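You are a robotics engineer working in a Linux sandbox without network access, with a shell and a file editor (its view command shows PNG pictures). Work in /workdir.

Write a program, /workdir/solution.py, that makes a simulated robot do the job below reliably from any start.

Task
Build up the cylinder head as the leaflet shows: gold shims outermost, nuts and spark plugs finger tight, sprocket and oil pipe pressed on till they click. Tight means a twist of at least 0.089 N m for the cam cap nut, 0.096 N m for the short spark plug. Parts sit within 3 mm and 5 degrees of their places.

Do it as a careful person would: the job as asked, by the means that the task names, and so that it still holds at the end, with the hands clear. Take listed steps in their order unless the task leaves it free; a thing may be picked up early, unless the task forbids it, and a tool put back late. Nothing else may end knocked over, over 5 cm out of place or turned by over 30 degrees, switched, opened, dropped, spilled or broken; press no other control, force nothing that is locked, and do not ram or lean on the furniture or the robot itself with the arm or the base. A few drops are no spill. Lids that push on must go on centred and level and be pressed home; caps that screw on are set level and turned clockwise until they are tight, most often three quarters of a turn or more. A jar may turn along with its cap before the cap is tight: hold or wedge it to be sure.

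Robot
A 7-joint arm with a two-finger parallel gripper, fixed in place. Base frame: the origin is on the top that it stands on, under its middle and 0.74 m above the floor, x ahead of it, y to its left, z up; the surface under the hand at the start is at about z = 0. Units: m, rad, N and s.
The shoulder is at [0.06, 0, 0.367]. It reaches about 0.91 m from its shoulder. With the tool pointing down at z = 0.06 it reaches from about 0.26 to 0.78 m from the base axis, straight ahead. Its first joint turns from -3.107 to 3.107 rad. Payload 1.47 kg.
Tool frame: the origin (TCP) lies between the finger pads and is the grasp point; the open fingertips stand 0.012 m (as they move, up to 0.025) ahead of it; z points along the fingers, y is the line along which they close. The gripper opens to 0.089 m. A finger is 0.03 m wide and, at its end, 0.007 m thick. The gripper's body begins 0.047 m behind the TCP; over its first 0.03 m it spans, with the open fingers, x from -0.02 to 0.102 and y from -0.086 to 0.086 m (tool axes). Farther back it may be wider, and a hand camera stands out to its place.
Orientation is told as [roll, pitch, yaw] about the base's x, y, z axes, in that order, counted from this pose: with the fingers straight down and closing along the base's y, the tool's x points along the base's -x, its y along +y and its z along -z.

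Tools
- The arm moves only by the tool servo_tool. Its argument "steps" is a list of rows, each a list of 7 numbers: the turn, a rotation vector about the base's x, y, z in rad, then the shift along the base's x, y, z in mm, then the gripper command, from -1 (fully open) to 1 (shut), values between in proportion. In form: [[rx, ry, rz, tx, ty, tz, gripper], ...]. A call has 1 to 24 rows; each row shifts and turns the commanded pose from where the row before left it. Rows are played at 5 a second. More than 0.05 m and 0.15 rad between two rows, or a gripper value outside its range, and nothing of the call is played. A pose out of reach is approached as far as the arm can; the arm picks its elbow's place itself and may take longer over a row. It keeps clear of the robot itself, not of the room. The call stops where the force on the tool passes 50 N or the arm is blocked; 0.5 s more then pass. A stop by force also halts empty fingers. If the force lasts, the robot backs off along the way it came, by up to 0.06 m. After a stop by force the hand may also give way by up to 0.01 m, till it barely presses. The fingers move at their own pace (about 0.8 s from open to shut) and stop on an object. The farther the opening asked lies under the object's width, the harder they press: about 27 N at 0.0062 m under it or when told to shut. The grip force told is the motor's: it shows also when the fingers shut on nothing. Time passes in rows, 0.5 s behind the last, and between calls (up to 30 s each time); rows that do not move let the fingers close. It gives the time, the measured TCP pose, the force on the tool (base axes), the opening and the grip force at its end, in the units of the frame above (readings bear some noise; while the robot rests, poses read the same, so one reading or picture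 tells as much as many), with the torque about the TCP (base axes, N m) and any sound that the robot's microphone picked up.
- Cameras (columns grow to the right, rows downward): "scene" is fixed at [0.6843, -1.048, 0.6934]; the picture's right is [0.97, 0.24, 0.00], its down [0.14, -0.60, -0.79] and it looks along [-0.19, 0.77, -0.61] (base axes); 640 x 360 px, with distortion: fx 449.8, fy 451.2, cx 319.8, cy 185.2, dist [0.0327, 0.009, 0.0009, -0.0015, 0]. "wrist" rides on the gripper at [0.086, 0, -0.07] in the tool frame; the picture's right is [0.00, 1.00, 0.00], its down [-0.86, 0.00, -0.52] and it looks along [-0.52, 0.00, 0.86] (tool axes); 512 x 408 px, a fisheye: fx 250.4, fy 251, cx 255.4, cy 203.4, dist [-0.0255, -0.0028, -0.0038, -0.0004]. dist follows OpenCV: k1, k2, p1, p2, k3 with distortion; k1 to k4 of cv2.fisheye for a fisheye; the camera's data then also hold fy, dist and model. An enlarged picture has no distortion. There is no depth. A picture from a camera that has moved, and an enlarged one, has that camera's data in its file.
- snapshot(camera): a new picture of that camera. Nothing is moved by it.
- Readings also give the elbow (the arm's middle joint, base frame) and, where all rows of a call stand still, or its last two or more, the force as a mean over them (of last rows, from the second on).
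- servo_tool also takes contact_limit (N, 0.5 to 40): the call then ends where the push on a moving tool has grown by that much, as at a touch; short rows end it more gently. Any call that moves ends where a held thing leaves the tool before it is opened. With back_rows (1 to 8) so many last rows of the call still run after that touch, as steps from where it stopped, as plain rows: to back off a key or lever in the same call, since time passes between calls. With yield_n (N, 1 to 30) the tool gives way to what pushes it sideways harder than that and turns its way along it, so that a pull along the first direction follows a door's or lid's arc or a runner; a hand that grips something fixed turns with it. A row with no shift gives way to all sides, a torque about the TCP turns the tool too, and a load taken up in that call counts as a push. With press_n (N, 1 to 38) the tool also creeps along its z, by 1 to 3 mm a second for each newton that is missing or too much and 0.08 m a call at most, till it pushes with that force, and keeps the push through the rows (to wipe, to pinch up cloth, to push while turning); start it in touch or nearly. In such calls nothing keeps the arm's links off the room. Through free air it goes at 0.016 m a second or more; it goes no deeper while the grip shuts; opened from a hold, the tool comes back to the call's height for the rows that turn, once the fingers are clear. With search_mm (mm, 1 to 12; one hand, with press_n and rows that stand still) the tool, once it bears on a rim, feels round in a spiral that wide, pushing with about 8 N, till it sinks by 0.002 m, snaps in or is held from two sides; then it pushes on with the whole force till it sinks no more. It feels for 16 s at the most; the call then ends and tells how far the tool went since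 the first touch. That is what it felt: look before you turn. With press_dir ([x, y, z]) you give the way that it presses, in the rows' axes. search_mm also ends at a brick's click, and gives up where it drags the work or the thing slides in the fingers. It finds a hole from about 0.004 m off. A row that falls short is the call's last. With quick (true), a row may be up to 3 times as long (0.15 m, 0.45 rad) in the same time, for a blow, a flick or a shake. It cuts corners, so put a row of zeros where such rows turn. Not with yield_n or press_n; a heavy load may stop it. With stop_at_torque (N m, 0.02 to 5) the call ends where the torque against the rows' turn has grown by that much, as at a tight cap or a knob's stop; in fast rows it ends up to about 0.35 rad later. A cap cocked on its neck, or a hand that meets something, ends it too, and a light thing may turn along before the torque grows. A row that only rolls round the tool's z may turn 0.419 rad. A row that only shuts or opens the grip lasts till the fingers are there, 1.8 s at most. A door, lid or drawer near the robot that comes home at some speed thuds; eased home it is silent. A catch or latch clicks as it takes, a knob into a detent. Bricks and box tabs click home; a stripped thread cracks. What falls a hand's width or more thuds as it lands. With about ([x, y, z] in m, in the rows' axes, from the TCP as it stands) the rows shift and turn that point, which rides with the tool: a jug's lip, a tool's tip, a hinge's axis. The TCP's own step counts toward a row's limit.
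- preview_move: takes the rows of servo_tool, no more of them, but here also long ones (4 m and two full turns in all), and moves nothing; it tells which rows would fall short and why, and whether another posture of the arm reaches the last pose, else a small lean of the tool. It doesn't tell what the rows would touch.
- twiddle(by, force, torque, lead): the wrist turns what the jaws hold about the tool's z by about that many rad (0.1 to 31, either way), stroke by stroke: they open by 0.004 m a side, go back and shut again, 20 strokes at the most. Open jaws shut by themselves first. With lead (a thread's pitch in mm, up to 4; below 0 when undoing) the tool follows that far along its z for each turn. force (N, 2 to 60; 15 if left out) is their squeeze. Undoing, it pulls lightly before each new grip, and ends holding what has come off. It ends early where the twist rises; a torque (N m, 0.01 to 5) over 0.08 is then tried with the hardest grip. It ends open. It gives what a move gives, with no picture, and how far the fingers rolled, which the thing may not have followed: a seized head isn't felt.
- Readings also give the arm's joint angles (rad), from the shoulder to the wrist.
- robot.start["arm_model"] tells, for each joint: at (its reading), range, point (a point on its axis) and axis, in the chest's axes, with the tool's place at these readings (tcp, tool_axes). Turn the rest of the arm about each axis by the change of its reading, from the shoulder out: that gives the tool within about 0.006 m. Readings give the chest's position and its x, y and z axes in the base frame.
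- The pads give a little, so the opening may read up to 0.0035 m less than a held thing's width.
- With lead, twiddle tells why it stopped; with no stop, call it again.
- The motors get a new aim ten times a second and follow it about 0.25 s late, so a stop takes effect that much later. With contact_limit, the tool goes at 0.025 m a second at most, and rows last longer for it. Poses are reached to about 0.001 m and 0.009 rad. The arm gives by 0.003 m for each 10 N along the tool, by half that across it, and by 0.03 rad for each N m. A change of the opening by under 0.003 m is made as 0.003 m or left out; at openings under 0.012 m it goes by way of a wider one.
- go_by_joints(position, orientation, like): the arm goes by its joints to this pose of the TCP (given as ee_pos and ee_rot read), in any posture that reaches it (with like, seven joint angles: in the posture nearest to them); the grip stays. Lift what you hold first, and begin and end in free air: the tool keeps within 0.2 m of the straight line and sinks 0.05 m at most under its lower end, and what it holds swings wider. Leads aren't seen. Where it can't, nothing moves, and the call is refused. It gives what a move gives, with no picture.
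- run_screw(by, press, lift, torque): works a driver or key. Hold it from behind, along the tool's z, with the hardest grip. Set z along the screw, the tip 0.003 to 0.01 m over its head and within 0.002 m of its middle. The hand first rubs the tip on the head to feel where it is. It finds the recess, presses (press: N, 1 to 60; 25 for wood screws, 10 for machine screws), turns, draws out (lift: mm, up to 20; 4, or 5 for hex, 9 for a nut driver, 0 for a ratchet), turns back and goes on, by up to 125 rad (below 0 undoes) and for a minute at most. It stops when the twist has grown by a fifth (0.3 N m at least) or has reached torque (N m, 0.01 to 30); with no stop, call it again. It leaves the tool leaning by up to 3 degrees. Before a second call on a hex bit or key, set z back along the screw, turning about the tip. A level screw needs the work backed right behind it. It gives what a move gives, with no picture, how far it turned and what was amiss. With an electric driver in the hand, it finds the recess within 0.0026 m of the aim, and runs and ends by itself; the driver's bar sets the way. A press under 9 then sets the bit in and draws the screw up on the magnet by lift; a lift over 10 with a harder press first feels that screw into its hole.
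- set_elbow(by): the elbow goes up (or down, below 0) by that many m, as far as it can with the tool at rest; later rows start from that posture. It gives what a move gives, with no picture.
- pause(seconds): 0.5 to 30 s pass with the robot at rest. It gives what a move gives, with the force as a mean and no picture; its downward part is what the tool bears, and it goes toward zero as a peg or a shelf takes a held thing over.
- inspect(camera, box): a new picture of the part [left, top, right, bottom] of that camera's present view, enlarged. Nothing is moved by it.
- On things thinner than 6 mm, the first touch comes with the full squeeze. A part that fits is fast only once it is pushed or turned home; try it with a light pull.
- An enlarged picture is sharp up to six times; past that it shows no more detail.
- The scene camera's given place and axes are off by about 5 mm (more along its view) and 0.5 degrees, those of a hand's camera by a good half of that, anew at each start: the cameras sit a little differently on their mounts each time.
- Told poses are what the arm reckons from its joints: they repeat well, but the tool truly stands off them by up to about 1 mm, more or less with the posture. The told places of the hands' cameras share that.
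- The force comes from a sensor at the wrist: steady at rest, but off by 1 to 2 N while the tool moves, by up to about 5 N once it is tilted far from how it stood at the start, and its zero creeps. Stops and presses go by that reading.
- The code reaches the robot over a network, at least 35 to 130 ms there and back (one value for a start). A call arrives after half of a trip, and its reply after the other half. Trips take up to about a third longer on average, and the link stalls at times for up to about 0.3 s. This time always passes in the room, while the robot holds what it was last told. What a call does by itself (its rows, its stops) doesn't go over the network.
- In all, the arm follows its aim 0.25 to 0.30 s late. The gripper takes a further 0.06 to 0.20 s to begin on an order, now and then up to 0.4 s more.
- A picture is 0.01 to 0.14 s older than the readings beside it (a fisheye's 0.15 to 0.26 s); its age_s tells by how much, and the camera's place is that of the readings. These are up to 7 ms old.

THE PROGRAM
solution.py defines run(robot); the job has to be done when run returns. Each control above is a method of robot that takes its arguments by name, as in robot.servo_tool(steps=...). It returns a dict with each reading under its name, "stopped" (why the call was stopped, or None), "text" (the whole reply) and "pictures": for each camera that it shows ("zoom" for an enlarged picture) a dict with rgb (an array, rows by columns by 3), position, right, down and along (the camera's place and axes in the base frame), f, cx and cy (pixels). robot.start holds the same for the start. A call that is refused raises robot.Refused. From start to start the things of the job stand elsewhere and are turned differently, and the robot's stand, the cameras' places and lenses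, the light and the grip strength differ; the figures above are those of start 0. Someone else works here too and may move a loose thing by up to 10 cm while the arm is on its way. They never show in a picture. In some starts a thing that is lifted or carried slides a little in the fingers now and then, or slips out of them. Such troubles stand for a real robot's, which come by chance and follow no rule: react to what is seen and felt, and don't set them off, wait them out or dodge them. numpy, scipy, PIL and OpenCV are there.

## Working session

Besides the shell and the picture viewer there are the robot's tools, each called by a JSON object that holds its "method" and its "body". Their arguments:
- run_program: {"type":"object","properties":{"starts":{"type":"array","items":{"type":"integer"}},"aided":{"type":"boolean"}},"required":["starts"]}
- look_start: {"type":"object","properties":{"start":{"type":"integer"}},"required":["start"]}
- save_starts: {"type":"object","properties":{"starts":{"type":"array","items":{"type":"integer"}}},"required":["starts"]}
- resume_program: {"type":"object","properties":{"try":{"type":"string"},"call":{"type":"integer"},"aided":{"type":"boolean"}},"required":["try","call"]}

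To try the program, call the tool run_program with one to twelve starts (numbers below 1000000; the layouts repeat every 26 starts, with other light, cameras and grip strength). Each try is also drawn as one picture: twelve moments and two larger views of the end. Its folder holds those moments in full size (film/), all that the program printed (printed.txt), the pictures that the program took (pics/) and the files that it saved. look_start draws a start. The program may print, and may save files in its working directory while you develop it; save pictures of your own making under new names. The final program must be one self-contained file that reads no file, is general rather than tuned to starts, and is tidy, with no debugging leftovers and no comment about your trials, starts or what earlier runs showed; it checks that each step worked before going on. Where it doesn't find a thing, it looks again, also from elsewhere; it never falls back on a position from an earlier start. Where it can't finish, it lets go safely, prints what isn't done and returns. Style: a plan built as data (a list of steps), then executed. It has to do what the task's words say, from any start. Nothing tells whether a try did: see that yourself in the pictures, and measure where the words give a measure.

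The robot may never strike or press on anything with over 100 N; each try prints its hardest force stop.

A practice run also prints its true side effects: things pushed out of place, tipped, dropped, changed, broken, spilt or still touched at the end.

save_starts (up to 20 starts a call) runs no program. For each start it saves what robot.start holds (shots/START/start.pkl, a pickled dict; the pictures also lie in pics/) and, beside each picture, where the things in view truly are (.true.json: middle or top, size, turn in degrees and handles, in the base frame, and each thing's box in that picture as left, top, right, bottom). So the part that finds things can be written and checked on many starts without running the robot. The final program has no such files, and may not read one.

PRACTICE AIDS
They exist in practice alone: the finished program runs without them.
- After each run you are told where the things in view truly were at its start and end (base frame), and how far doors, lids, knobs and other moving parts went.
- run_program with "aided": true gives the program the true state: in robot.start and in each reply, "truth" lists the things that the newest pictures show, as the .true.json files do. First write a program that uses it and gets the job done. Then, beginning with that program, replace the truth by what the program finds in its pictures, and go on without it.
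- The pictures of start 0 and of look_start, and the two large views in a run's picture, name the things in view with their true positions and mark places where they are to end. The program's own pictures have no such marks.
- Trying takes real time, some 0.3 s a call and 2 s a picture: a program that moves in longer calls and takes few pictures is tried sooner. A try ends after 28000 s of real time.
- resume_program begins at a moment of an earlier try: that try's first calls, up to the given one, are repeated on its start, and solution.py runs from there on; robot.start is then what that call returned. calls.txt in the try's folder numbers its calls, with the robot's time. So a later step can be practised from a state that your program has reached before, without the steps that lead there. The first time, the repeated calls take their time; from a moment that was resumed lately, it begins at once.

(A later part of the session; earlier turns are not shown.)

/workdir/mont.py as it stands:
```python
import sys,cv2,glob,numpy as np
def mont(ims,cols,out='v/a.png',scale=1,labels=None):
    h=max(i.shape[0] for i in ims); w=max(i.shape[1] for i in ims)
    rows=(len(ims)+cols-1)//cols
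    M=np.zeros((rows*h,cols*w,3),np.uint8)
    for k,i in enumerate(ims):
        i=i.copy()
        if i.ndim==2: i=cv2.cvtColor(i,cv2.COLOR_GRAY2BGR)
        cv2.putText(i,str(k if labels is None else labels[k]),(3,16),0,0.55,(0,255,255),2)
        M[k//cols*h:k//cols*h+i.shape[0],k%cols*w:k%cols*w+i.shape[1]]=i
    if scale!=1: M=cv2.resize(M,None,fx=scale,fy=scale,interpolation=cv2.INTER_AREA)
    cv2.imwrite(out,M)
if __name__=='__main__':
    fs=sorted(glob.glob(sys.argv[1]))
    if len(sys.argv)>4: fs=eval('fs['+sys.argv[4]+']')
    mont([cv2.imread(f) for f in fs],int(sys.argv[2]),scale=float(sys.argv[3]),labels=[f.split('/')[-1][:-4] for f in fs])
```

```bash
cd /workdir; cat src/30_vision.py; cat src/20_models.py
```

```text
# ---------------------------------------------------------------- pictures and fitting shapes to their edges

CHANCE = 0.4    # a match no better than this tells nothing


class View:
    """One picture with its camera. A hand camera's known mounting error is taken out."""

    def __init__(self, picture, mounting=np.eye(4)):
        u, _, vt = np.linalg.svd(np.column_stack([picture[k] for k in ("right", "down", "along")]))
        self.told = pose(np.asarray(picture["position"]) * 1000, u @ vt)
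        self.camera = self.told @ mounting
        self.fingers = []
        self.focal = np.array([picture["f"], picture.get("fy", picture["f"])])
        self.middle = np.array([picture["cx"], picture["cy"]])
        self.distortion = picture.get("dist")
        self.rgb = np.ascontiguousarray(picture["rgb"])
        self.size = np.array(self.rgb.shape[1::-1])
        tone = cv2.GaussianBlur(np.log(self.rgb.astype(np.float32) + 20), (0, 0), 0.8)
        self.slopes = [cv2.Sobel(tone, cv2.CV_32F, dx, 1 - dx, scale=1 / 8) for dx in (1, 0)]
        self.free = self.telling = np.ones(self.rgb.shape[:2], np.uint8)
        self.foreign = np.zeros(self.rgb.shape[:2], np.float32)
        self._maps = {}

    @property
    def eye(self):
        return self.camera[:3, 3]

    def project(self, points):
        local = (points - self.eye) @ self.camera[:3, :3]
        xy = local[..., :2] / np.maximum(local[..., 2:], 1.0)
        if self.distortion is not None:
            r2 = (xy ** 2).sum(-1, keepdims=True).clip(0, 2)
            xy = xy * (1 + self.distortion[0] * r2 + self.distortion[1] * r2 ** 2)
        return xy * self.focal + self.middle

    def shows(self, pixels, border=2):
        return ((pixels >= border) & (pixels <= self.size - 1 - border)).all(-1)

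    def scale_at(self, point):
        """Pixels per mm."""
        return self.focal[0] / max((point - self.eye) @ self.camera[:3, 2], 1.0)

    def ray(self, pixel):
        return self.camera[:3, :3] @ np.append((pixel - self.middle) / self.focal, 1)

    def sample(self, image, pixels):
        pixels = pixels.astype(np.float32)
        return cv2.remap(image, pixels[..., 0], pixels[..., 1], cv2.INTER_LINEAR)

    def contrast(self, pixels, normals):
        """The colour step across the given normals, less the step along them."""
        gx, gy = (self.sample(slope, pixels) for slope in self.slopes)
        nx, ny = normals[:, None, :1], normals[:, None, 1:]
        return np.linalg.norm(gx * nx + gy * ny, axis=-1) - 1.5 * np.linalg.norm(gx * ny - gy * nx, axis=-1)

    @cached_property
    def edges(self):
        """For each of 12 directions, how surely an edge runs through each pixel."""
        gx, gy = self.slopes
        xx, xy, yy = ((a * b).sum(-1) for a, b in ((gx, gx), (gx, gy), (gy, gy)))
        maps = []
        for a in np.arange(12) * PI / 12:
            c, s = np.float32(np.cos(a)), np.float32(np.sin(a))
            across = np.sqrt(np.abs(c * c * xx + 2 * c * s * xy + s * s * yy))
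            along = np.sqrt(np.abs(xx + yy - across ** 2))
            maps.append(edge_certainty(across - 1.5 * along - 0.5 * cv2.blur(across, (9, 9))))
        return (255 * np.array(maps)).astype(np.uint8)

    def mask(self, bodies, rim=0):
        """1 where the bodies show, and for `rim` pixels around them."""
        mask = np.zeros(self.rgb.shape[:2], np.uint8)
        for shape, T in bodies:
            for hull in shape.hulls:
                points = apply(T, hull.points)
                ahead = (points - self.eye) @ self.camera[:3, 2] - 20
                if ahead.min() < 0 < ahead.max():
                    i, j = np.nonzero(np.outer(ahead > 0, ahead < 0))
                    points = np.vstack([points[ahead > 0], points[i] + (points[j] - points[i]) * (ahead[i] / (ahead[i] - ahead[j]))[:, None]])
                if ahead.max() > 0:
                    cv2.fillConvexPoly(mask, cv2.convexHull(self.project(points).astype(np.int32)), 1)
        return widened(mask, rim)

    def explain(self, bodies, head):
        """Sets the known bodies aside, and marks what has not the colour of the board or the mat (above 0)."""
        self._maps = {}
        scale = self.focal[0] / np.linalg.norm(self.eye * EZ / self.camera[2, 2])
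        self.free = 1 - self.mask([*bodies, *self.fingers], round(1.5 * scale))
        rgb = cv2.GaussianBlur(self.rgb, (0, 0), max(1.0, 0.4 * scale)).astype(np.float32)
        tone = np.log(rgb + 8)
        hue, readable = tone[..., ::2] - tone[..., 1:2], (self.free > 0) & (rgb.max(-1) < 245)
        plate, board, table = (self.mask([(shape, head)]) for shape in (NAME_PLATE, BOARD, MAT))
        away, seam = np.full(board.shape, np.inf, np.float32), plate.copy()
        for area in (plate, board & (1 - plate), table & (1 - board)):
            seam |= widened(area, round(2 * scale)) & widened(1 - area, round(3 * scale))
            if (readable & (area > 0)).sum() > 200 * scale ** 2:
                off = np.linalg.norm(hue - np.median(hue[readable & (area > 0)], axis=0), axis=-1)
                away = np.where(widened(area, round(2 * scale)), np.minimum(away, off), away)
        self.foreign = np.clip((away - 0.11) / 0.1, np.float32(0.5) * widened(plate, round(2 * scale)) - 0.5, 0.5) * (readable & np.isfinite(away))
        near_thing = widened(cv2.blur(self.foreign, (5, 5)), round(2 * scale)) > 0.2
        self.telling = self.free * ((widened(table, round(2 * scale)) > seam) | near_thing)

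    def explain_head(self, bodies, head):
        """The same for things that lie on the head: of it and its parts only the edges and labels are set aside."""
        self.explain(bodies, head)
        scale = self.scale_at(apply(head, HEAD.centre))
        built = [(HEAD, head)] + [(shape, T) for shape, T in bodies if is_on_head(apply(T, shape.centre), head)]
        known = self.mask([(LABELS, head), *self.fingers], round(scale))
        for shape, T in built:
            _, pixels, normals = outline(shape, T, self, [body for body in built if body[1] is not T])
            along = normals[:, ::-1] * (0.5, -0.5) * shape.spacing * scale
            cv2.polylines(known, np.stack([pixels - along, pixels + along], 1).round().astype(np.int32), False, 1, round(1.6 * scale))
        self.telling = self.telling | (self.mask(built, round(1.5 * scale)) > known)
        self.free = self.free | (self.mask(built[:1], round(1.5 * scale)) > self.mask(built[1:], round(scale)))

    def evidence_maps(self, step, border):
        """Evidence in percent for (above 0) and against an edge of each direction, and a thing: shrunk by `step`, with a border."""
        if step not in self._maps or self._maps[step][0] < border:
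            maps = [(widened(sure * self.telling, (step + 1) // 2) / np.float32(255) - CHANCE) * self.telling for sure in self.edges]
            maps = [cv2.GaussianBlur(np.float32(100 * m[::step, ::step]), (3, 3), 0.6).round() for m in [*maps, self.foreign]]
            self._maps[step] = border, np.pad(np.int16(maps), ((0, 0), (border, border + 1), (border, border + 1)))
        widest, maps = self._maps[step]
        return maps[:, widest - border:border - widest or None, widest - border:border - widest or None]


def is_on_head(point, head, margin=35):
    """Whether the point lies over the head, or within the margin of it."""
    u, v, z = apply(inv(head), point)
    return z > LOW_DECK + 1 and abs(u) < 100 + margin and -87 - margin < v < 48 + margin


def widened(image, pixels):
    return cv2.dilate(image, np.ones((2 * pixels + 1,) * 2))


def edge_certainty(contrast):
    return np.clip((contrast - 0.006) / 0.03, 0, 1)


def outline(shape, T, view, screens=()):
    """The shape's edge points that the view shows: their indices, pixels and normals in the picture."""
    index = shape.edges_seen_from(apply(inv(T), view.eye))
    points = apply(T, shape.points[index])
    pixels = view.project(points)
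    keep = view.shows(pixels)
    for screen, S in [*screens, *view.fingers]:
        keep[keep] = ~screen.hides(apply(inv(S), points[keep]), apply(inv(S), view.eye))
    index, points, pixels = index[keep], points[keep], pixels[keep]
    along = unit(view.project(points + 0.1 * shape.tangents[index] @ T[:3, :3].T) - pixels)
    return index, pixels, along[:, ::-1] * (1, -1)


def edge_profiles(view, pixels, normals, reach):
    offsets = np.arange(-int(2 * reach) - 6, int(2 * reach) + 7) / 2
    contrast = view.contrast(pixels[:, None] + offsets[None, :, None] * normals[:, None], normals)
    crisp = contrast[:, 6:-6] - 0.5 * np.minimum(contrast[:, :-12], contrast[:, 12:]).clip(0)
    return offsets[6:-6], contrast[:, 5:-5], crisp


def nearest_edges(view, pixels, normals, reach):
    """For each point, how far along its normal the likeliest edge lies, and how sure that edge is."""
    offsets, contrast, crisp = edge_profiles(view, pixels, normals, reach)
    before, here, after = contrast[:, :-2], contrast[:, 1:-1], contrast[:, 2:]
    sure = edge_certainty(crisp) * ((here >= before) & (here > after))
    liking = sure * np.abs(here) ** 0.3 * np.exp(-(offsets / reach) ** 2)
    at = np.arange(len(pixels)), liking.argmax(1)
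    bend = np.minimum(before[at] - 2 * here[at] + after[at], -1e-6)
    return offsets[at[1]] + 0.25 * np.clip((before[at] - after[at]) / bend, -1, 1), sure[at]


@dataclass
class Fit:
    pose: np.ndarray
    match: float = 0.0      # the share of the expected edges that are there
    evidence: float = 0.0   # from edges and colour, in mm of edge
    length: float = 0.0     # of the edges that should show, mm

    def is_in_sight(self, shape):
        return self.length > 2.5 * shape.radius


def judge(shape, T, views, screens=(), tolerance=0.45):
    found = length = evidence = 0.0
    for view in views:
        index, pixels, normals = outline(shape, T, view, screens)
        if len(index):
            scale = view.scale_at(apply(T, shape.centre))
            slack = max(1.2, tolerance * scale)
            offset, sure = nearest_edges(view, pixels, normals, 1.5 * slack)
            sure = sure * np.exp(-(offset / slack) ** 4)
            found += sure @ shape.lengths[index]
            length += shape.lengths[index].sum()
            evidence += (sure - CHANCE) * view.sample(view.telling, pixels[None])[0] @ shape.lengths[index]
            if view.foreign.any():
                around = view.mask([(shape, T)], round(4 * scale)) > view.mask([(shape, T)], round(2 * scale))
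                spill = view.foreign[around].clip(0).sum() / (around.sum() + 1)
                evidence += (view.sample(view.foreign, view.project(apply(T, shape.core))[None]).mean() - 4 * spill) * shape.girth
    return Fit(T, found / max(length, 1e-6), evidence / (len(views) + 0.5), length)


def refine(shape, T, views, reaches=(3, 2, 1.2, 0.8), slack=(9, 9, 9, 0.3, 0.3, 0.3), axes=np.eye(3),
           screens=(), prior=None):
    """Pulls pose T onto the pictures' edges. `reaches` are the search widths in mm, round by round;
    `slack` is how far the pose may be off `prior` along and about `axes`."""
    prior = T if prior is None else prior
    stiffness = np.kron(np.eye(2), axes.T) / np.array(slack)[:, None]
    for reach in reaches:
        pairs = []
        for view in views:
            index, pixels, normals = outline(shape, T, view, screens)
            if len(index) > 5:
                scale = view.scale_at(apply(T, shape.centre))
                width = max(2.0, reach * scale)
                offset, sure = nearest_edges(view, pixels, normals, width)
                pairs.append((view, shape.points[index], pixels + offset[:, None] * normals, normals, sure, width))
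        for _ in range(4):
            centre = apply(T, shape.centre)
            rows, errors = [stiffness], [stiffness @ np.r_[apply(prior, shape.centre) - centre, rotvec_between(T, prior)]]
            for view, local, target, normals, sure, width in pairs:
                points = apply(T, local)
                pixels = view.project(points)
                error = ((target - pixels) * normals).sum(1)
                slope = np.column_stack([((view.project(points + e) - pixels) * normals).sum(1) for e in 0.01 * np.eye(3)]) * 100
                weight = np.sqrt(sure / (1 + (3 * error / width) ** 2)) / width
                rows.append(np.column_stack([slope, np.cross(points - centre, slope)]) * weight[:, None])
                errors.append(error * weight)
            step = np.linalg.lstsq(np.vstack(rows), np.concatenate(errors), rcond=None)[0]
            T = pose(step[:3]) @ turned_about(T, centre, step[3:])
    return judge(shape, T, views, screens, min(0.45, 0.6 * reaches[-1]))


def match_map(shape, T, views, moves, grain):
    """For each of the moves, the evidence (mm of edge) that the shape lies there."""
    centre = apply(T, shape.centre)
    score, seen = np.zeros(moves.shape[:2]), 0.5
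    for view in views:
        index = shape.edges_seen_from(apply(inv(T), view.eye))
        length, index = shape.lengths[index].sum(), index[::1 + len(index) // (20 + 2 * int(shape.radius))]
        points, step = apply(T, shape.points[index]), max(1, round(grain * view.scale_at(centre)))
        pixels, offsets = view.project(points), (view.project(centre + moves) - view.project(centre)) / step
        along = view.project(points + 0.1 * shape.tangents[index] @ T[:3, :3].T) - pixels
        bins = np.round(np.arctan2(along[:, 1], along[:, 0]) / PI * 12 + 6).astype(int) % 12
        n = 8 * int(np.abs(offsets).max() / 8 + 1)
        maps = view.evidence_maps(step, 2 * n)
        for pixels, layers, weight in ((pixels, bins, length), (view.project(apply(T, shape.core)), -1, shape.girth)):
            rows = np.column_stack([np.round(pixels / step) + n, np.zeros(len(pixels)) + layers]).astype(int)
            total = np.zeros((2 * n + 1, 2 * n + 1), np.int16)
            for x, y, k in rows[((rows[:, :2] >= 0) & (rows[:, :2] < np.array(maps.shape[:0:-1]) - 2 * n)).all(1)].tolist():
                total += maps[k, y:y + 2 * n + 1, x:x + 2 * n + 1]
            score += view.sample(np.float32(total), offsets + n) * weight / len(rows) / 100
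        seen += view.shows(view.project(centre + moves))
    return score / seen


def slide(shape, T, views, reach, grain=1.0):
    """The best place for the shape when it slides level by up to `reach` mm: its evidence and the pose."""
    moves = grid((-reach, reach + 0.1), (-reach, reach + 0.1), 0, grain)
    score = match_map(shape, T, views, moves, grain)
    return score.max(), pose(moves.reshape(-1, 3)[score.argmax()]) @ T

# ---------------------------------------------------------------- the kit
# Head frame: x along the camshaft toward the chain end, y toward the leaflet, z up from the table.

BOARD_TOP, LOW_DECK, DECK, CAM_AXIS, STUD_TOP = 15.0, 60.0, 77.0, 103.0, 127.0
BORES, SADDLES, STUD_Y, PORT_X, PORT_Y, PLUG_Y = (-78, -22, 22, 78), (-50, 50), 23, 22, 35, -64
ALONG_X = rot_y(PI / 2)

STUDS = Shape([lathe([(CAM_AXIS - 1, 3.9), (STUD_TOP - 1.2, 3.9), (STUD_TOP, 2.8)], 12) + (x, s * STUD_Y, 0)
               for x in SADDLES for s in (-1, 1)])
HOLES = Shape([rod(62, DECK + 1, 14) + (x, 0, 0) for x in BORES] + [rod(47, LOW_DECK + 1, 7.1) + (x, PLUG_Y, 0) for x in SADDLES], spacing=50)
LABEL_SPANS = ((70, 98), (-72, -56)), ((-25, 25), (-74, -54))
LABELS = Shape([box(x, y, (LOW_DECK - 0.1, LOW_DECK)) for x, y in LABEL_SPANS], spacing=50)
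HEAD = Shape(
    [box((-100, 100), (-37, 48), (BOARD_TOP, DECK)), box((-100, 100), (-87, -30), (BOARD_TOP, LOW_DECK))]
    + [box((x - 9, x + 9), (s * 11.15, s * 32), (DECK - 1, CAM_AXIS)) for x in SADDLES for s in (-1, 1)]
    + [box((x - 9, x + 9), (-13, 13), (DECK - 1, CAM_AXIS - 11)) for x in SADDLES]
    + [hull.points for hull in STUDS.hulls],
    [ring((x, 0, DECK), 14) for x in BORES]
    + [ring((s * PORT_X, PORT_Y, DECK), r) for s in (-1, 1) for r in (4.22, 7.27)]
    + [ring((x, PLUG_Y, LOW_DECK), r) for x in SADDLES for r in (7.09, 12.26)]
    + [frame_mark(x, y, LOW_DECK) for x, y in LABEL_SPANS], spacing=4)

BOARD_X, BOARD_Y, TABLE_EDGE = (-340, 340), (-126, 174), -172
POSTS = (-305, -258, -211, -164)
OVERHANG = Shape([box((100, 185), (-72, 72), (0, 50))], spacing=50)     # where the sprocket keeps the hand from the board
BOARD = Shape([box(BOARD_X, BOARD_Y, (0, BOARD_TOP))], spacing=3)
MAT = Shape([box((-500, 500), (TABLE_EDGE + 5, 300), (-0.1, 0))], spacing=500)
PEGS = Shape([rod(BOARD_TOP, 22, 3.6, 8) + (x, 34, 0) for x in POSTS])
FIXTURES = Shape(
    [rod(BOARD_TOP, 23, 7.5, 12) + (x, -26, 0) for x in POSTS]
    + [box((s * 100, s * 112), (-60, 22), (BOARD_TOP, 23)) for s in (-1, 1)]
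    + [box((-70, 70), y, (BOARD_TOP, 23)) for y in ((-99, -87), (48, 60))]
    + [box((x - 16, x + 16), (-100, -69), (BOARD_TOP, 31)) for x in (210, 280)]
    + [box((x - 7, x + 7), (114, 150), (BOARD_TOP, 72)) for x in SADDLES]
    + [box((x - 12, x + 12), (85.5, 109.5), (BOARD_TOP, 28.5)) for x in (228, 272)]
    + [box((214, 236), (-8, 16), (BOARD_TOP, 27)), box((220, 230), (-19, 27), (BOARD_TOP, 27))]
    + [box((280, 300), (-22, 30), (BOARD_TOP, 31)), box((287, 293), (-28, 36), (BOARD_TOP, 31))], spacing=3)
NAME_PLATE = Shape([box((-85, 85), (-122, -104), (BOARD_TOP - 0.2, BOARD_TOP + 0.1))])

# Leaflet frame: x along its foot, y toward its back.
LEAFLET_LEAN = rot_x(np.radians(62))
LEAFLET = Shape([apply(LEAFLET_LEAN, box((-210, 210), (0, 300), (-1, 1)))], spacing=6)

TAPPET = Shape([lathe([(0, 12.1), (1.5, 13.5), (24, 13.5)])], [ring((0, 0, 24), 12.15)])
SHIM = Shape([lathe([(0, 10.4), (0.6, 11), (3.4, 11), (4, 10.4)])])
NUT = Shape([rod(0, 13, 7.5, 6)], [ring((0, 0, 13), 4.3), ring((0, 0, 0), 4.3, -EZ)], spacing=1)
CAP = Shape(
    [prism([(sx * x, sy * y) for x, y in ((32, 4), (28, 9)) for sx in (-1, 1) for sy in (-1, 1)], 0, 16),
     np.vstack([box((-15.5, 15.5), (-9, 9), (15.4,)), box((-9.1, 9.1), (-9, 9), (19,))])],
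    [ring((s * STUD_Y, 0, z), 4.55, n) for s in (-1, 1) for z, n in ((16, EZ), (0, -EZ))]
    + [ring((0, s * 9, 0), 11.2, s * EY, (0, PI)) for s in (-1, 1)]
    + [(box((s * 11.2,), (-9, 9), (0,)), -EZ) for s in (-1, 1)], cut=Shape([box((-11, 11), (-10, 10), (-1, 1))]))
PLUG = Shape([lathe([(0, 5.8), (1, 6.8), (13, 6.8)]), rod(12, 21, 10), rod(20, 31, 12, 6),
              lathe([(30, 6.1), (48, 6.1), (63.3, 5)]), rod(62.5, 72.5, 2.8, 12)])
SPACER = Shape([lathe([(-5, 13.3), (-4.3, 14), (4.3, 14), (5, 13.3)])], [ring((0, 0, s * 5), 7.6, s * EZ) for s in (-1, 1)])
SPROCKET = Shape([lathe([(-7, 12.3), (-6.3, 13), (6.3, 13), (7, 12.3)]), rod(-2.2, 2.2, 27.3)],
                 [ring((0, 0, s * z), r, s * EZ) for s in (-1, 1) for z, r in ((7, 8.1), (6.2, 13.1))], cut=Shape([rod(-3, 3, 30)]))
PIPE = Shape(
    [rod(0, 38, 3.5, 12) + (s * PORT_X, 0, 0) for s in (-1, 1)]
    + [lathe([(8, 6.4), (13.5, 6.4), (14.5, 5.4)], 16) + (s * PORT_X, 0, 0) for s in (-1, 1)]
    + [apply(shift(z=47) @ ALONG_X, points)
       for points in (rod(-14, 14, 3.5, 12), lathe([(-9, 5.4), (-8.2, 6.2), (8.2, 6.2), (9, 5.4)]))])
CAMSHAFT = Shape(
    [rod(-96, 101, 8.6), rod(100, 104, 12.8), lathe([(103, 6.9), (130, 6.9), (134, 4.5)])]
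    + [rod(x - 9, x + 9, 10.9) for x in SADDLES] + [rod(s * 37, s * 40, 13.8) for s in (-1, 1)]
    + [np.vstack([rod(x - 6, x + 6, 12.4), rod(x - 6, x + 6, 5.2) + (-8.8, s * 8.8, 0)]) for x, s in zip(BORES, (1, -1, 1, -1))],
    spacing=2.5)
```

```bash
cd /workdir; cat src/50_bench.py; sed -n 1,269p src/40_hand.py
```

```text
# ---------------------------------------------------------------- the bench: what stands where, and free ways

HAND_MARGINS = np.array([0, 0.3, 1, 2] * 2 + [2, 2, 2, 4, 2, 4, 6])
ARM_RADII = np.array([100, 95, 88, 80, 76, 76, 76, 68])     # from the elbow to the wrist, and at the flange
UNIT_CUBE = box((0, 1), (0, 1), (0, 1)) > 0
ARM_BASE = Shape([rod(100, 330, 68, 12) + (60, 0, 0), box((-140, 142), (-135, 220), (0, 102))], spacing=10)


@dataclass(eq=False)
class Part:
    kind: Kind
    pose: np.ndarray
    fitted: bool = False    # on the head
    looks: int = 0          # how often it was examined where it now lies
    troubles: int = 0       # tries with it that came to nothing, and times set down
    screwed: float = 0.0    # how far it has been turned along its thread, mm

    @property
    def centre(self):
        return apply(self.pose, self.kind.shape.centre)


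def corners_of(boxes):
    return np.where(UNIT_CUBE, boxes[:, 1:], boxes[:, :1]).reshape(-1, 3)


def touches(boxes, points, margins):
    points = points[(np.abs(points - (boxes.max((0, 1)) + boxes.min((0, 1))) / 2) < np.ptp(boxes, axis=(0, 1)) / 2 + 20).all(1)]
    x, y, z = points.T.copy()
    for (lo, hi), m in zip(boxes, margins):
        if ((z < hi[2] + m) & (z > lo[2] - m) & (x < hi[0] + m) & (x > lo[0] - m) & (y < hi[1] + m) & (y > lo[1] - m)).any():
            return True
    return False


class Bench:
    """The kit as last seen, and the hand's ways through it."""

    def __init__(self, hand):
        self.hand, self.arm = hand, hand.arm
        self.head = np.eye(4)
        self.leaflet = None
        self.parts = []
        self.held, self.in_hand = None, None

    def move_head(self, head):
        for part in self.parts:
            if ground(apply(inv(self.head), part.centre)):
                part.pose = head @ inv(self.head) @ part.pose
        self.head = head

    def bodies(self, without=()):
        found = [(HEAD, self.head), (FIXTURES, self.head), (ARM_BASE, np.eye(4))] + [(LEAFLET, self.leaflet)] * (self.leaflet is not None)
        return found + [(part.kind.shape, part.pose) for part in self.parts if part is not self.held and part not in without]

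    def obstacles(self, without=()):
        return np.vstack([apply(T, shape.skin) for shape, T in self.bodies(without) + [(PEGS, self.head)]]
                         + [apply(self.head, BOARD.points[BOARD.points[:, 2] > 14])])

    def height_over_ground(self, points):
        return np.minimum(BOARD.distance(apply(inv(self.head), points)), points[:, 2])

    def is_clear(self, tool, boxes, cloud, margin, headroom):
        """Whether the boxes that ride on the tool keep a margin from the cloud, and headroom over board and table."""
        margins = np.append(HAND_MARGINS, 0)[:len(boxes)]
        if (self.height_over_ground(apply(tool, corners_of(boxes))) < np.repeat(margins + headroom, 8).clip(0)).any():
            return False
        return not touches(boxes, apply(inv(tool), cloud), (margins + margin).clip(0))

    def arm_room(self, joints, cloud):
        """The gap between the arm and the things on the bench, up to 50 mm."""
        points = self.arm.forward(joints)[1]
        links = np.vstack([np.linspace(points[3], points[4], 7), points[6]])
        high = cloud[(cloud[:, 2] > (links[:, 2] - ARM_RADII).min() - 50) & (np.hypot(cloud[:, 0] - 60, cloud[:, 1]) > 80)]
        return min((cdist(high, links) - ARM_RADII).min(initial=50), (links[:, 2] - ARM_RADII).min() - 10)

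    def posture(self, tool, cloud):
        """Joint angles for the pose with the elbow up and the arm clear of the room, or None."""
        joints = self.arm.solve(tool)
        return joints if joints is not None and self.arm_room(joints, cloud) > 0 else None

    def hand_volume(self, opening=None):
        boxes = hand_boxes(*sorted((self.hand.opening, self.hand.opening if opening is None else opening)))
        if self.held:
            corners = apply(self.in_hand, self.held.kind.shape.corners)
            boxes = np.vstack([boxes, [(corners.min(0), corners.max(0))]])
        return boxes

    def ways(self, goal):
        """Paths to the goal on which the hand is clear, the lowest first: a pose for each row."""
        start, cloud, boxes = self.hand.aim, self.obstacles(), self.hand_volume()
        likelier = self.arm.roll_between(start, goal, self.hand.joints[6])
        nearest = min(NEAREST_WRIST, *(np.linalg.norm(self.arm.wrist_offset(T)) for T in (start, goal)))
        floors = np.arange(min(start[2, 3], goal[2, 3]), 450, 20)
        for by_upright, roll, floor in itertools.product((False, True), (likelier, likelier - np.copysign(2 * PI, likelier)), floors):
            up, over = (shift(z=max(0, floor - T[2, 3])) @ T for T in (start, goal))
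            across = between(up, over, 45, roll, parts=2)
            if by_upright:
                a, b = (turned_about(T, T[:3, 3], align(T[:3, 2], -EZ)) for T in (up, over))
                across = between(up, a, parts=2) + between(a, b, 45, roll + wrap(shortest_roll(a, b) - roll), 2) + between(b, over, parts=2)
            across = [self.arm.kept_out(T, nearest) for T in across]
            if all(self.is_clear(T, boxes, cloud, 8, 34) for T in [up] + across[::-1]):
                rise = between(start, up) + [up] if floor > start[2, 3] else []
                yield rise + across[1::2] + ([over] + between(over, goal) if floor > goal[2, 3] else [])

    def legs(self, path, heeds_limits):
        """The path, split where the elbow has to be raised; None if the arm can't follow it clear of the room."""
        arm, joints, cloud, legs = self.arm, self.hand.joints, self.obstacles(), [[]]
        least_room, least_slack = min(0, self.arm_room(joints, cloud)) - 5, min(0.05, arm.slack(joints).min()) - 0.02
        for T in path:
            onward = arm.servoed(joints, T)
            is_tight = self.arm_room(onward, cloud) < 50 or arm.slack(onward).min() < 0.1
            if arm.swivel(onward) > (0.35 if is_tight else 0.8) and np.abs((raised := arm.raised(joints)) - joints).max() > 0.2:
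                onward = arm.servoed(raised, T)
                legs.append([])
            is_reached = np.linalg.norm(pose_error(arm.forward(onward)[0], T)) < 3
            if not is_reached or self.arm_room(onward, cloud) < least_room or heeds_limits and arm.slack(onward).min() < least_slack:
                return None
            legs[-1].append(T)
            joints = onward
        return legs

    def route(self, goal, heeds_limits=True):
        return next(filter(None, (self.legs(path, heeds_limits) for path in self.ways(goal))), None)

    def play(self, legs):
        if not legs:
            raise Setback("no free way")
        for k, leg in enumerate(legs):
            if k:
                self.hand.raise_elbow()
            if leg and not self.hand.follow(leg, rests=leg is legs[-1]):
                raise Setback("stopped on the way")

    def is_wound_up(self):
        """Whether joints have turned against each other. A wrist that has flipped over is borne with while the hand is full."""
        _, _, upper_arm, _, forearm, wrist, _ = self.hand.joints
        return abs(upper_arm) > 1.6 or abs(forearm) > (1.6 if wrist < 0 and not self.held else 2.4)

    def unwind(self):
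        """Brings the arm back to its plain posture, high above the bench. Tells whether it got there."""
        hand, arm, cloud, boxes = self.hand, self.arm, self.obstacles(), self.hand_volume()
        outward = arm.outward(hand.aim[:3, 3])
        side = wrap(heading_of(hand.aim[:, 1]) + PI / 2 - outward).clip(-2.5, 2.5)
        above = shift(*arm.shoulder[:2]) @ rot_z(outward) @ shift(450, 0, 345) @ downward(side)
        plain = arm.solve(above)
        for T in next(self.ways(above), []):
            hand.follow([T])
            if all(self.arm_room(q, cloud) > 10 and self.is_clear(arm.forward(q)[0], boxes, cloud, 40, 120)
                   for q in np.linspace(hand.joints, plain, 16)):
                break
        for joints in np.linspace(hand.joints, plain, 2 + int(np.abs(plain - hand.joints)[:6].max() / 1.1))[1:-1]:
            hand.by_joints(joints)
        return hand.by_joints(plain)

    def make_opening(self, opening):
        """Sets the fingers, as far above their present place as they need room for it."""
        hand, cloud, boxes = self.hand, self.obstacles(), self.hand_volume(opening)
        lift = next((z for z in range(0, 300, 20) if self.is_clear(shift(z=z) @ hand.aim, boxes, cloud, 8, 34)), 0)
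        if lift:
            self.play([between(hand.aim, shift(z=lift) @ hand.aim)])
        if abs(opening - hand.opening) < 3.5:   # the fingers make no small changes
            hand.set_opening(opening + 7)
        hand.set_opening(opening)

    def travel(self, goal, opening=None):
        hand = self.hand
        if opening is not None and abs(opening - hand.opening) > 0.7:
            self.make_opening(opening)
        if self.is_wound_up() or not (legs := self.route(goal)):
            legs = self.route(goal, heeds_limits=self.unwind())
        self.play(legs)
        hand.settle(goal)

    def viewpoint(self, point, away, side=0.0, slant=0.0):
        """A tool pose whose camera sees the point. `side` turns the camera's side away from outward,
        `slant` turns its sight from straight down toward that side; both give way where the arm needs it."""
        cloud, boxes = self.obstacles(), self.hand_volume()
        choices = itertools.product((0, 0.5, -0.5, 1, -1), (0, 0.3, -0.3, 0.6, -0.6), (1, 1.3))
        for turned, leant, farther in sorted(choices, key=lambda c: abs(c[0]) + 1.2 * abs(c[1]) + 2 * c[2]):
            T = downward(self.arm.outward(point) + side + turned, BEST_SIGHT + slant + leant)
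            T = pose(point - apply(T @ pose(CAMERA[:3, 3]) @ rot_y(-BEST_SIGHT), (0, 0, away * farther))) @ T
            if self.is_clear(T, boxes, cloud, 25, 40) and self.posture(T, cloud) is not None:
                return T
        raise Setback("no place to look from")

    def look(self, point, radius, away, side=0.0, slant=0.0):
        self.travel(self.viewpoint(point, away, side, slant))
        return self.hand.picture(point, radius)

# ---------------------------------------------------------------- the arm and its hand

FULL_OPENING = 88.8
TOOL_AT_ZERO = pose(rotation=np.diag([-1.0, 1, -1]))
CAMERA = pose((86.3, 0, -69.4), np.column_stack([(0, 1, 0), (-0.8553, 0, -0.5182), (-0.5182, 0, 0.8553)]))
BEST_SIGHT = 0.25      # the angle to the tool's z at which the camera's view is freest of the fingers
NEAREST_WRIST = 205.0  # to the first joint's axis
FULL_STRETCH = 0.995
LEVER = 300.0          # the shift that counts as much as a turn of one rad


class Setback(Exception):
    """A try did not work, and another may."""


class DeadEnd(Exception):
    """No further try is of use."""


def downward(heading, tilt=0.0):
    """Fingers down, the camera's side toward `heading` and lifted by `tilt`."""
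    return rot_z(heading) @ rot_y(-tilt) @ rot_x(PI)


def pose_error(T, goal):
    return np.r_[goal[:3, 3] - T[:3, 3], LEVER * rotvec_between(T, goal)]


def finger_reach(opening):
    return float(np.interp(opening, (35, 50, 70, FULL_OPENING), (25, 23.2, 19, 12.6)))


def grip_command(opening):
    return float(np.clip(1 - 2 * opening / FULL_OPENING, -1, 1))


def hand_boxes(narrow, wide):
    """Boxes (low corner, high corner) around the hand while its opening lies between the two."""
    tip, back, a, b = finger_reach(narrow), finger_reach(wide) - 43, narrow / 2, wide / 2
    fingers = [((-15, a, back), (15, b + 7, tip)), ((-11, a, back), (11, b + 12.5, tip - 6)),
               ((-14, a, -50), (14, b + 22, tip - 41)), ((-14, a, -90), (14, min(b + 45, 78), tip - 50))]
    mirrored = [((lo[0], -hi[1], lo[2]), (hi[0], -lo[1], hi[2])) for lo, hi in fingers]
    body = [((-22, -54, -62), (22, 54, -47)), ((-30, -54, -85), (30, 54, -60)), ((-38, -54, -150), (38, 54, -80)),
            ((66, -22, -108), (106, 22, -52)), ((30, -10, -125), (80, 10, -78)), ((-62, -25, -125), (-30, 25, -70)),
            ((-45, -45, -295), (45, 45, -150))]
    return np.array(fingers + mirrored + body, float)


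@lru_cache
def fingers_shape(opening):
    boxes = hand_boxes(opening, opening)[:10] + [[-0.7], [0.7]]
    return Shape([box(*b.T) for b in boxes], spacing=50)


class Kinematics:
    def __init__(self, start):
        model = start["arm_model"]
        chest = pose(np.array(start["chest position"]) * 1000, np.array(start["chest axes"]).T)
        self.zero, self.limits = np.array(model["at"]), np.array(model["range"])
        self.points = apply(chest, np.array(model["point"]) * 1000)
        self.axes = unit(np.array(model["axis"]) @ chest[:3, :3].T)
        self.tool = chest @ pose(np.array(model["tcp"]) * 1000, np.array(model["tool_axes"]).T)
        self.shoulder = self.points[1]
        upper, fore = np.linalg.norm(self.points[[3, 4]] - self.points[[1, 3]], axis=1)
        self.span = upper + fore

    def forward(self, joints):
        """The tool's pose, a point on each joint's axis, and how the tool moves with each joint."""
        turns = Rotation.from_rotvec(self.axes * (joints - self.zero)[:, None]).as_matrix()
        frames = [np.eye(4)]
        for point, R in zip(self.points, turns):
            frames.append(frames[-1] @ pose(point - R @ point, R))
        tool, frames = frames[-1] @ self.tool, np.array(frames[:-1])
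        points = np.einsum("kij,kj->ki", frames[:, :3, :3], self.points) + frames[:, :3, 3]
        axes = np.einsum("kij,kj->ki", frames[:, :3, :3], self.axes)
        return tool, points, np.vstack([np.cross(axes, tool[:3, 3] - points).T, LEVER * axes.T])

    def slack(self, joints):
        return np.minimum(joints - self.limits[:, 0], self.limits[:, 1] - joints)

    def swivel(self, joints):
        """How far the elbow has swung aside from the top."""
        _, shoulder, _, elbow, wrist, *_ = self.forward(joints)[1]
        a, b = (unit(np.cross(wrist - shoulder, v)) for v in (elbow - shoulder, EZ))
        return np.arccos(np.clip(a @ b, -1, 1))

    def servoed(self, joints, T):
        """The joints after the tool has gone on to a pose near by: they move as little as they can."""
        for _ in range(3):
            tool, _, J = self.forward(joints)
            joints = joints + J.T @ np.linalg.solve(J @ J.T + 25 * np.eye(6), pose_error(tool, T))
        return joints

    def raised(self, joints):
        """The joints after the elbow has gone up with the tool at rest."""
        T = self.forward(joints)[0]
        for _ in range(40):
            idle = 0.12 * np.linalg.svd(self.forward(joints)[2])[2][-1]
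            lower, higher = (self.forward(joints + s * idle)[1][3, 2] for s in (-1, 1))
            if abs(higher - lower) < 3 or self.slack(joints).min() < 0:
                break
            joints = self.servoed(joints + np.sign(higher - lower) * idle, T)
        return joints

    def outward(self, point):
        return heading_of(point - self.shoulder)

    def wrist_offset(self, T):
        return (apply(T, (0, 0, -200)) - self.shoulder)[:2]

    def kept_out(self, T, nearest):
        offset = self.wrist_offset(T)
        return shift(*(unit(offset) * max(0, nearest - np.linalg.norm(offset)))) @ T

    def roll_between(self, A, B, last_joint):
        """The turn about the tool's z from A to B, the way round that the last joint, at its present angle, allows."""
        roll = shortest_roll(A, B)
        a, b = (self.nearest_joints(T)[0] for T in (A, B))
        wanted = b[6] - last_joint - wrap(a[6] - last_joint) - wrap(b[0] - a[0])
        return wanted + wrap(roll - wanted)

    def stretch(self, T):
        """Roughly how far the wrist is from the shoulder, as a share of the arm's length."""
        z = T[..., :3, 2]
        flange = T[..., :3, 3] - 247 * z - self.shoulder
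        across = flange - (flange * z).sum(-1, keepdims=True) * z
        return np.linalg.norm(flange - 76 * unit(across), axis=-1) / self.span

    def nearest_joints(self, T):
        """Joint angles with the elbow up, and by how much they miss the pose."""
        q = np.array([heading_of(self.wrist_offset(T)), 0.3, 0, 1.7, 0, 1.0, 0])
        q[6] = shortest_roll(self.forward(q)[0], T)
        for _ in range(40):
            tool, _, J = self.forward(q)
            error = np.r_[pose_error(tool, T), -10 * q[2], -3 * q[4]]
            J = np.vstack([J, 10 * np.eye(7)[2], 3 * np.eye(7)[4]])
            step = np.linalg.solve(J.T @ J + 60 * np.eye(7), J.T @ error)
            q += step * min(1, 0.5 / max(np.abs(step).max(), 1e-9))
            if np.abs(step).max() < 3e-3:
                break
        q[6] = wrap(q[6])
        return q, np.linalg.norm(error[:6])

    def solve(self, T):
        """Joint angles with room to spare in every joint, or None."""
        if self.stretch(T) > FULL_STRETCH or np.linalg.norm(self.wrist_offset(T)) < NEAREST_WRIST:
            return None
        q, miss = self.nearest_joints(T)
        return q if miss < 2 and (self.slack(q) > (0.1, 0.1, 0.1, 0.06, 0.1, 0.1, 0.06)).all() else None


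class Hand:
    """Moves the tool and keeps the newest readings. `aim` is the pose last commanded."""

    def __init__(self, robot):
        self.robot = robot
        self.arm = Kinematics(robot.start)
        self.lens = robot.start["pictures"]["wrist"]
        self.mounting = np.eye(4)
        self.command = -1.0
        self.heard_click = False
        self.read(robot.start)
        self.aim = self.tool

    def read(self, reply):
        self.tool = pose(np.array(reply["ee_pos"]) * 1000, Rotation.from_euler("xyz", reply["ee_rot"]).as_matrix()) @ TOOL_AT_ZERO
        self.joints = np.array(reply["joint angles"])
        self.opening = reply["opening"] * 1000
        self.force = np.array(reply["contact_force"])
        self.text = reply["text"]
        self.heard_click |= bool(re.search("heard:.*(snap|click)", self.text))
        self.stopped = bool(reply["stopped"]) or "out of reach" in self.text
        if "held thing left the tool" in self.text:
            self.aim = self.tool
            raise Setback("it slipped out of the fingers")

    def follow(self, path, rests=0, **options):
        """Plays one row for each pose. Tells whether the last one was reached without a stop."""
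        path = [T for A, B in zip([self.aim] + path, path) for T in between(A, B, 49.5, stride=0.149)]
        path += (path[-1:] or [self.aim]) * rests
        for start in range(0, len(path), 24):
            rows = []
            for T in path[start:start + 24]:
                rows.append([*map(float, rotvec_between(self.aim, T)), *map(float, T[:3, 3] - self.aim[:3, 3]), self.command])
                self.aim = T
            self.read(self.robot.servo_tool(steps=rows, **options))
            if self.stopped:
                self.aim = self.tool
                return False
        return True

    def line(self, goal, pace=45.0, rests=0, **options):
        return self.follow(between(self.aim, goal, pace), rests, **options)

    def settle(self, goal):
        """In free air: makes up for what the commanded pose has drifted from the measured one."""
        if distance(self.tool, self.aim) > 1.5 or np.linalg.norm(rotvec_between(self.tool, self.aim)) > 0.012:
            self.aim = self.tool
            self.line(goal, rests=1)

    def by_joints(self, joints):
        """Tells whether the arm found a way there."""
        goal = self.arm.forward(joints)[0]
        angles = Rotation.from_matrix((goal @ inv(TOOL_AT_ZERO))[:3, :3]).as_euler("xyz")
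        try:
            self.read(self.robot.go_by_joints(position=(goal[:3, 3] / 1000).tolist(), orientation=angles.tolist(), like=joints.tolist()))
        except self.robot.Refused:
            return False
        self.aim = self.tool
        return True

    def raise_elbow(self):
        self.read(self.robot.set_elbow(by=0.3))
        self.aim = self.tool

    def advance(self, goal, pace, force):
        """Goes to the goal unless something holds the tool up; a mere brush doesn't end the move."""
        for _ in range(4):
            before = self.tool
            if self.line(goal, pace, contact_limit=force) or distance(self.tool, before) < 1 or distance(self.tool, goal) < 1:
                break

    def ease(self, free_force):
        """Gives way until the force is as it was in free air."""
        for _ in range(3):
            push = self.force - free_force
            if np.linalg.norm(push) > 3:
                self.line(pose(push / 3.3) @ self.aim, 5, rests=1)

    def set_opening(self, opening):
        self.command = grip_command(opening)
        self.follow([], rests=1)

    def twiddle(self, angle, torque, lead):
        """Tells how far the fingers rolled, and whether the twist ended it. The jaws are left open."""
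        self.read(self.robot.twiddle(by=angle, force=15, torque=torque, lead=lead))
        self.aim, self.command = self.tool, grip_command(self.opening)
        rolled = re.search(r"fingers rolled: (-?[\d.]+)", self.text)
        return float(rolled[1]) if rolled else 0.0, "rose to the torque" in self.text

    def picture(self, point, radius):
        """An enlarged picture of the ball of that radius around the point."""
        local = apply(inv(self.tool @ CAMERA @ self.mounting), point)
        angle = np.arctan2(np.linalg.norm(local[:2]), local[2])
        bent = angle * (1 + sum(k * angle ** (2 * i + 2) for i, k in enumerate(self.lens["dist"])))
        middle = unit(local[:2]) * bent * self.lens["f"] + (self.lens["cx"], self.lens["cy"])
        half = max(36.0, self.lens["f"] * np.arctan(radius / np.linalg.norm(local)))
        size = np.array(self.lens["rgb"].shape[1::-1])
        middle = np.clip(middle, 20, size - 20)
        corners = np.clip([middle - half, middle + half], 0, size).round().ravel()
        reply = self.robot.inspect(camera="wrist", box=[int(c) for c in corners])
        view = View(reply["pictures"]["zoom"], self.mounting)
        view.tool = view.told @ inv(CAMERA)
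        view.fingers = [(fingers_shape(round(self.opening)), view.tool)]
        return view


def shortest_roll(A, B):
    swung = turn(align(A[:3, 2], B[:3, 2])) @ A
    return heading_of(swung[:3, :3].T @ B[:3, 0])


def between(A, B, pace=45.0, roll=None, parts=1, stride=0.14):
    """Poses from A to B, `parts` to a row: the tool's z swings straight over while the tool rolls about it."""
    swing, way = align(A[:3, 2], B[:3, 2]), B[:3, 3] - A[:3, 3]
    roll = shortest_roll(A, B) if roll is None else roll
    n = parts * (int(max(np.linalg.norm(way) / pace, np.hypot(roll, np.linalg.norm(swing)) / stride)) + 1)
    return [pose(A[:3, 3] + way * s, (turn(swing * s) @ A @ rot_z(roll * s))[:3, :3]) for s in np.arange(1, n + 1) / n]
```

```bash
cd /workdir; cat dev/dl.sh; cat dev/lib.py; cat dev/mv.py; for s in 30 31 35; do echo == $s; dev/dl.sh 039_start$s 150 | head -50; done
```

```text
#!/bin/sh
grep "DROP\|SEARCH\|PRINT\|FAILED\|gauge.*LOST\|left the\|Trace\|Error\|END\|stock\|hardest\|heard: [tc]\|DOWN" /workdir/runs/$1/log.txt | grep -v "dropped on purpose" | sed 's/the commanded pose is now the measured one//' | cut -c1-${2:-200}
import glob,sys,pickle
sys.path.insert(0,'/workdir')
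from mont import mont
for _f in sorted(glob.glob('/workdir/src/[1-8]*.py')): exec(compile(open(_f).read(),_f,'exec'))
np.set_printoptions(precision=2,suppress=True,linewidth=170)
def over(view,items,s=1,crop=None,gamma=.8,screens=()):
    im=(255*(view.rgb[:,:,::-1]/255.)**gamma).astype(np.uint8); o=np.zeros(2)
    if crop is not None:
        c=view.project(np.array(crop[0])); h=crop[1]*view.scale_at(np.array(crop[0])); o=c-h; s=crop[2]/(2*h)
        im=cv2.warpAffine(im,np.array([[s,0,-o[0]*s],[0,s,-o[1]*s]]),(crop[2],crop[2]),flags=cv2.INTER_CUBIC)
    elif s!=1: im=cv2.warpAffine(im,np.array([[s,0,0],[0,s,0.]]),tuple(int(v) for v in view.size*s),flags=cv2.INTER_CUBIC)
    for k,(shape,T) in enumerate(items):
        for q in outline(shape,T,view,screens)[1]: cv2.circle(im,tuple(np.round((q-o)*s*8).astype(int)),7,(0,0,255) if k%2==0 else (255,0,255),-1,cv2.LINE_AA,3)
    return im
def show(T): return 'p%s z%s x%s'%(T[:3,3].round(1),T[:3,2].round(2),T[:3,0].round(2))
def survey(s,run='*'):
    d=pickle.load(open(sorted(glob.glob(f'/workdir/runs/{run}_start{s}/survey.pkl'))[-1],'rb'))
    d['views']=[]
    for p in d['pics']:
        p['rgb']=cv2.imdecode(p['rgb'],1); v=View(p,d['mounting']); v.tag=p['tag']; v.tool=v.told@inv(CAMERA); d['views'].append(v)
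    return d
import json
def rawview(run,n,mounting=np.eye(4)):
    f=sorted(glob.glob(f'/workdir/runs/{run}/pics/*zoom.png'))[n-1]; p=json.load(open(f[:-3]+'json')); p['rgb']=cv2.imread(f)[:,:,::-1]
    v=View(p,mounting); v.tool=v.told@inv(CAMERA); return v
class FakeHand: pass
_states={}
def replay(run,n):
    """view n of a traced run and the bench as it was then"""
    if run not in _states:
        _states[run]=[]
        with open(f'/workdir/runs/{run}/state.pkl','rb') as f:
            while f.peek(1): _states[run].append(pickle.load(f))
    d=_states[run][n-1]; v=rawview(run,n,d['mounting']); v.told=d['told']; v.camera=v.told@d['mounting']; v.tool=v.told@inv(CAMERA); v.focal,v.middle=d['focal'],d['middle']
    v.fingers=[(fingers_shape(round(d['opening'])),v.tool)]; v.truth=d['truth']
    h=FakeHand(); h.arm=Kinematics(pickle.load(open('/workdir/shots/%d/start.pkl'%(int(run.split('start')[1])%26),'rb'))); h.opening=d['opening']; h.aim=h.tool=d['tool']; h.joints=d['joints']
    b=Bench(h); b.head,b.leaflet=d['head'],d['leaflet']; b.parts=[Part(KINDS[k],T,f,l) for k,T,f,l in d['parts']]
    b.held=None if d['held'] is None else b.parts[d['held']]; b.in_hand=d['in_hand']
    return v,b
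HOMES=[(n,KINDS[n].homes[0]) for n in ('camshaft','spacer','sprocket','oil pipe')]; SHIM_POSTS=np.array(SHIMS[0].homes)
import cv2,glob,sys,numpy as np
run=sys.argv[1]; ns=[int(a) for a in sys.argv[2].split(',')]; cols=int(sys.argv[3]) if len(sys.argv)>3 else 4; S=int(sys.argv[4]) if len(sys.argv)>4 else 380
ims=[cv2.resize(cv2.imread(glob.glob('/workdir/runs/%s/ov/%03d_*'%(run,n))[0]),(S,S)) for n in ns]
ims+=[0*ims[0]]*(-len(ims)%cols)
cv2.imwrite('/workdir/v/a.png',np.vstack([np.hstack(ims[i:i+cols]) for i in range(0,len(ims),cols)]))
== 30
  37.5 stock cap(-172,113,24 z1.0) cap(-325,177,22 z0.9) tapp(-68,-143,11 z1.0) tapp(30,90,26 z1.0) nut(-258,32,21 z1.0) nut(-263,3,21 z1.0) nut(-187,
 627.8 PRINT plug at (-50, -64): there is no way to take the plug
 652.6 PLAN plug at (-50, -64) (164.1,93.0,25.5)z-0.02 DOWN c1.2 w12 -1/0 o22 > 0/0 o22 at (-425.6,59.1,30.0) 8s
 693.2 PLAN plug at (-50, -64) (259.0,-115.9,22.4)z0.00 DOWN c5.2 w23 45/0 o34 > 35/0 o36 at (-403.6,-32.6,34.0) 17s
 847.9 PRINT The cylinder head is built up.
 847.9 END real 1882s
== 31
  39.3 stock cap(-312,145,24 z1.0) cap(-89,197,9 z-0.0) tapp(-240,162,27 z1.0) tapp(-262,-141,11 z1.0) nut(-351,69,6 z1.0) nut(-307,89,21 z1.0) tapp(-
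 446.7 PLAN cap at (50, 0) (-88.7,197.4,8.9)z0.00 DOWN c6.6 w64 0/0 o68 > 61/0 o74 at (-232.5,99.3,45.4) 7s
 558.2 PLAN nut at (-50, 23) (-350.5,69.9,6.2)z1.00 DOWN c1.6 w13 0/0 o21 > 0/0 o23 at (-390.0,71.0,28.0) 2s
 788.6 PLAN plug at (-50, -64) (251.4,-48.3,24.5)z-0.01 DOWN c4.2 w23 27/0 o32 > 18/0 o34 at (-147.7,124.2,48.9) 20s
 889.5 PLAN plug at (50, -64) (-419.8,-49.5,10.4)z-0.00 DOWN c1.2 w12 0/0 o22 > 0/0 o22 at (-180.1,103.3,45.0) 18s
 985.3 PRINT The cylinder head is built up.
 985.3 END real 2069s
== 35
  37.9 stock cap(-240,138,24 z1.0) cap(-247,-158,15 z0.2) tapp(-337,-114,26 z1.0) tapp(-130,59,26 z1.0) nut(-190,-111,21 z1.0) nut(-314,69,21 z1.0) nu
 361.7 PLAN cap at (50, 0) (-246.7,-158.4,9.2)z0.00 DOWN c2.8 w64 -9/0 o74 > 60/0 o74 at (-429.2,-34.7,25.8) 1s
 652.9 PLAN plug at (-50, -64) (262.2,142.6,25.0)z-0.00 DOWN c1.3 w12 0/0 o22 > 0/0 o22 at (-425.6,-4.1,33.0) 15s
 701.9 PLAN plug at (-50, -64) (365.5,-76.8,10.2)z-0.01 DOWN c3.8 w12 40/0 o17 > 29/0 o22 at (374.2,110.8,40.5) 6s
 844.5 PRINT The cylinder head is built up.
 844.5 END real 1908s
```

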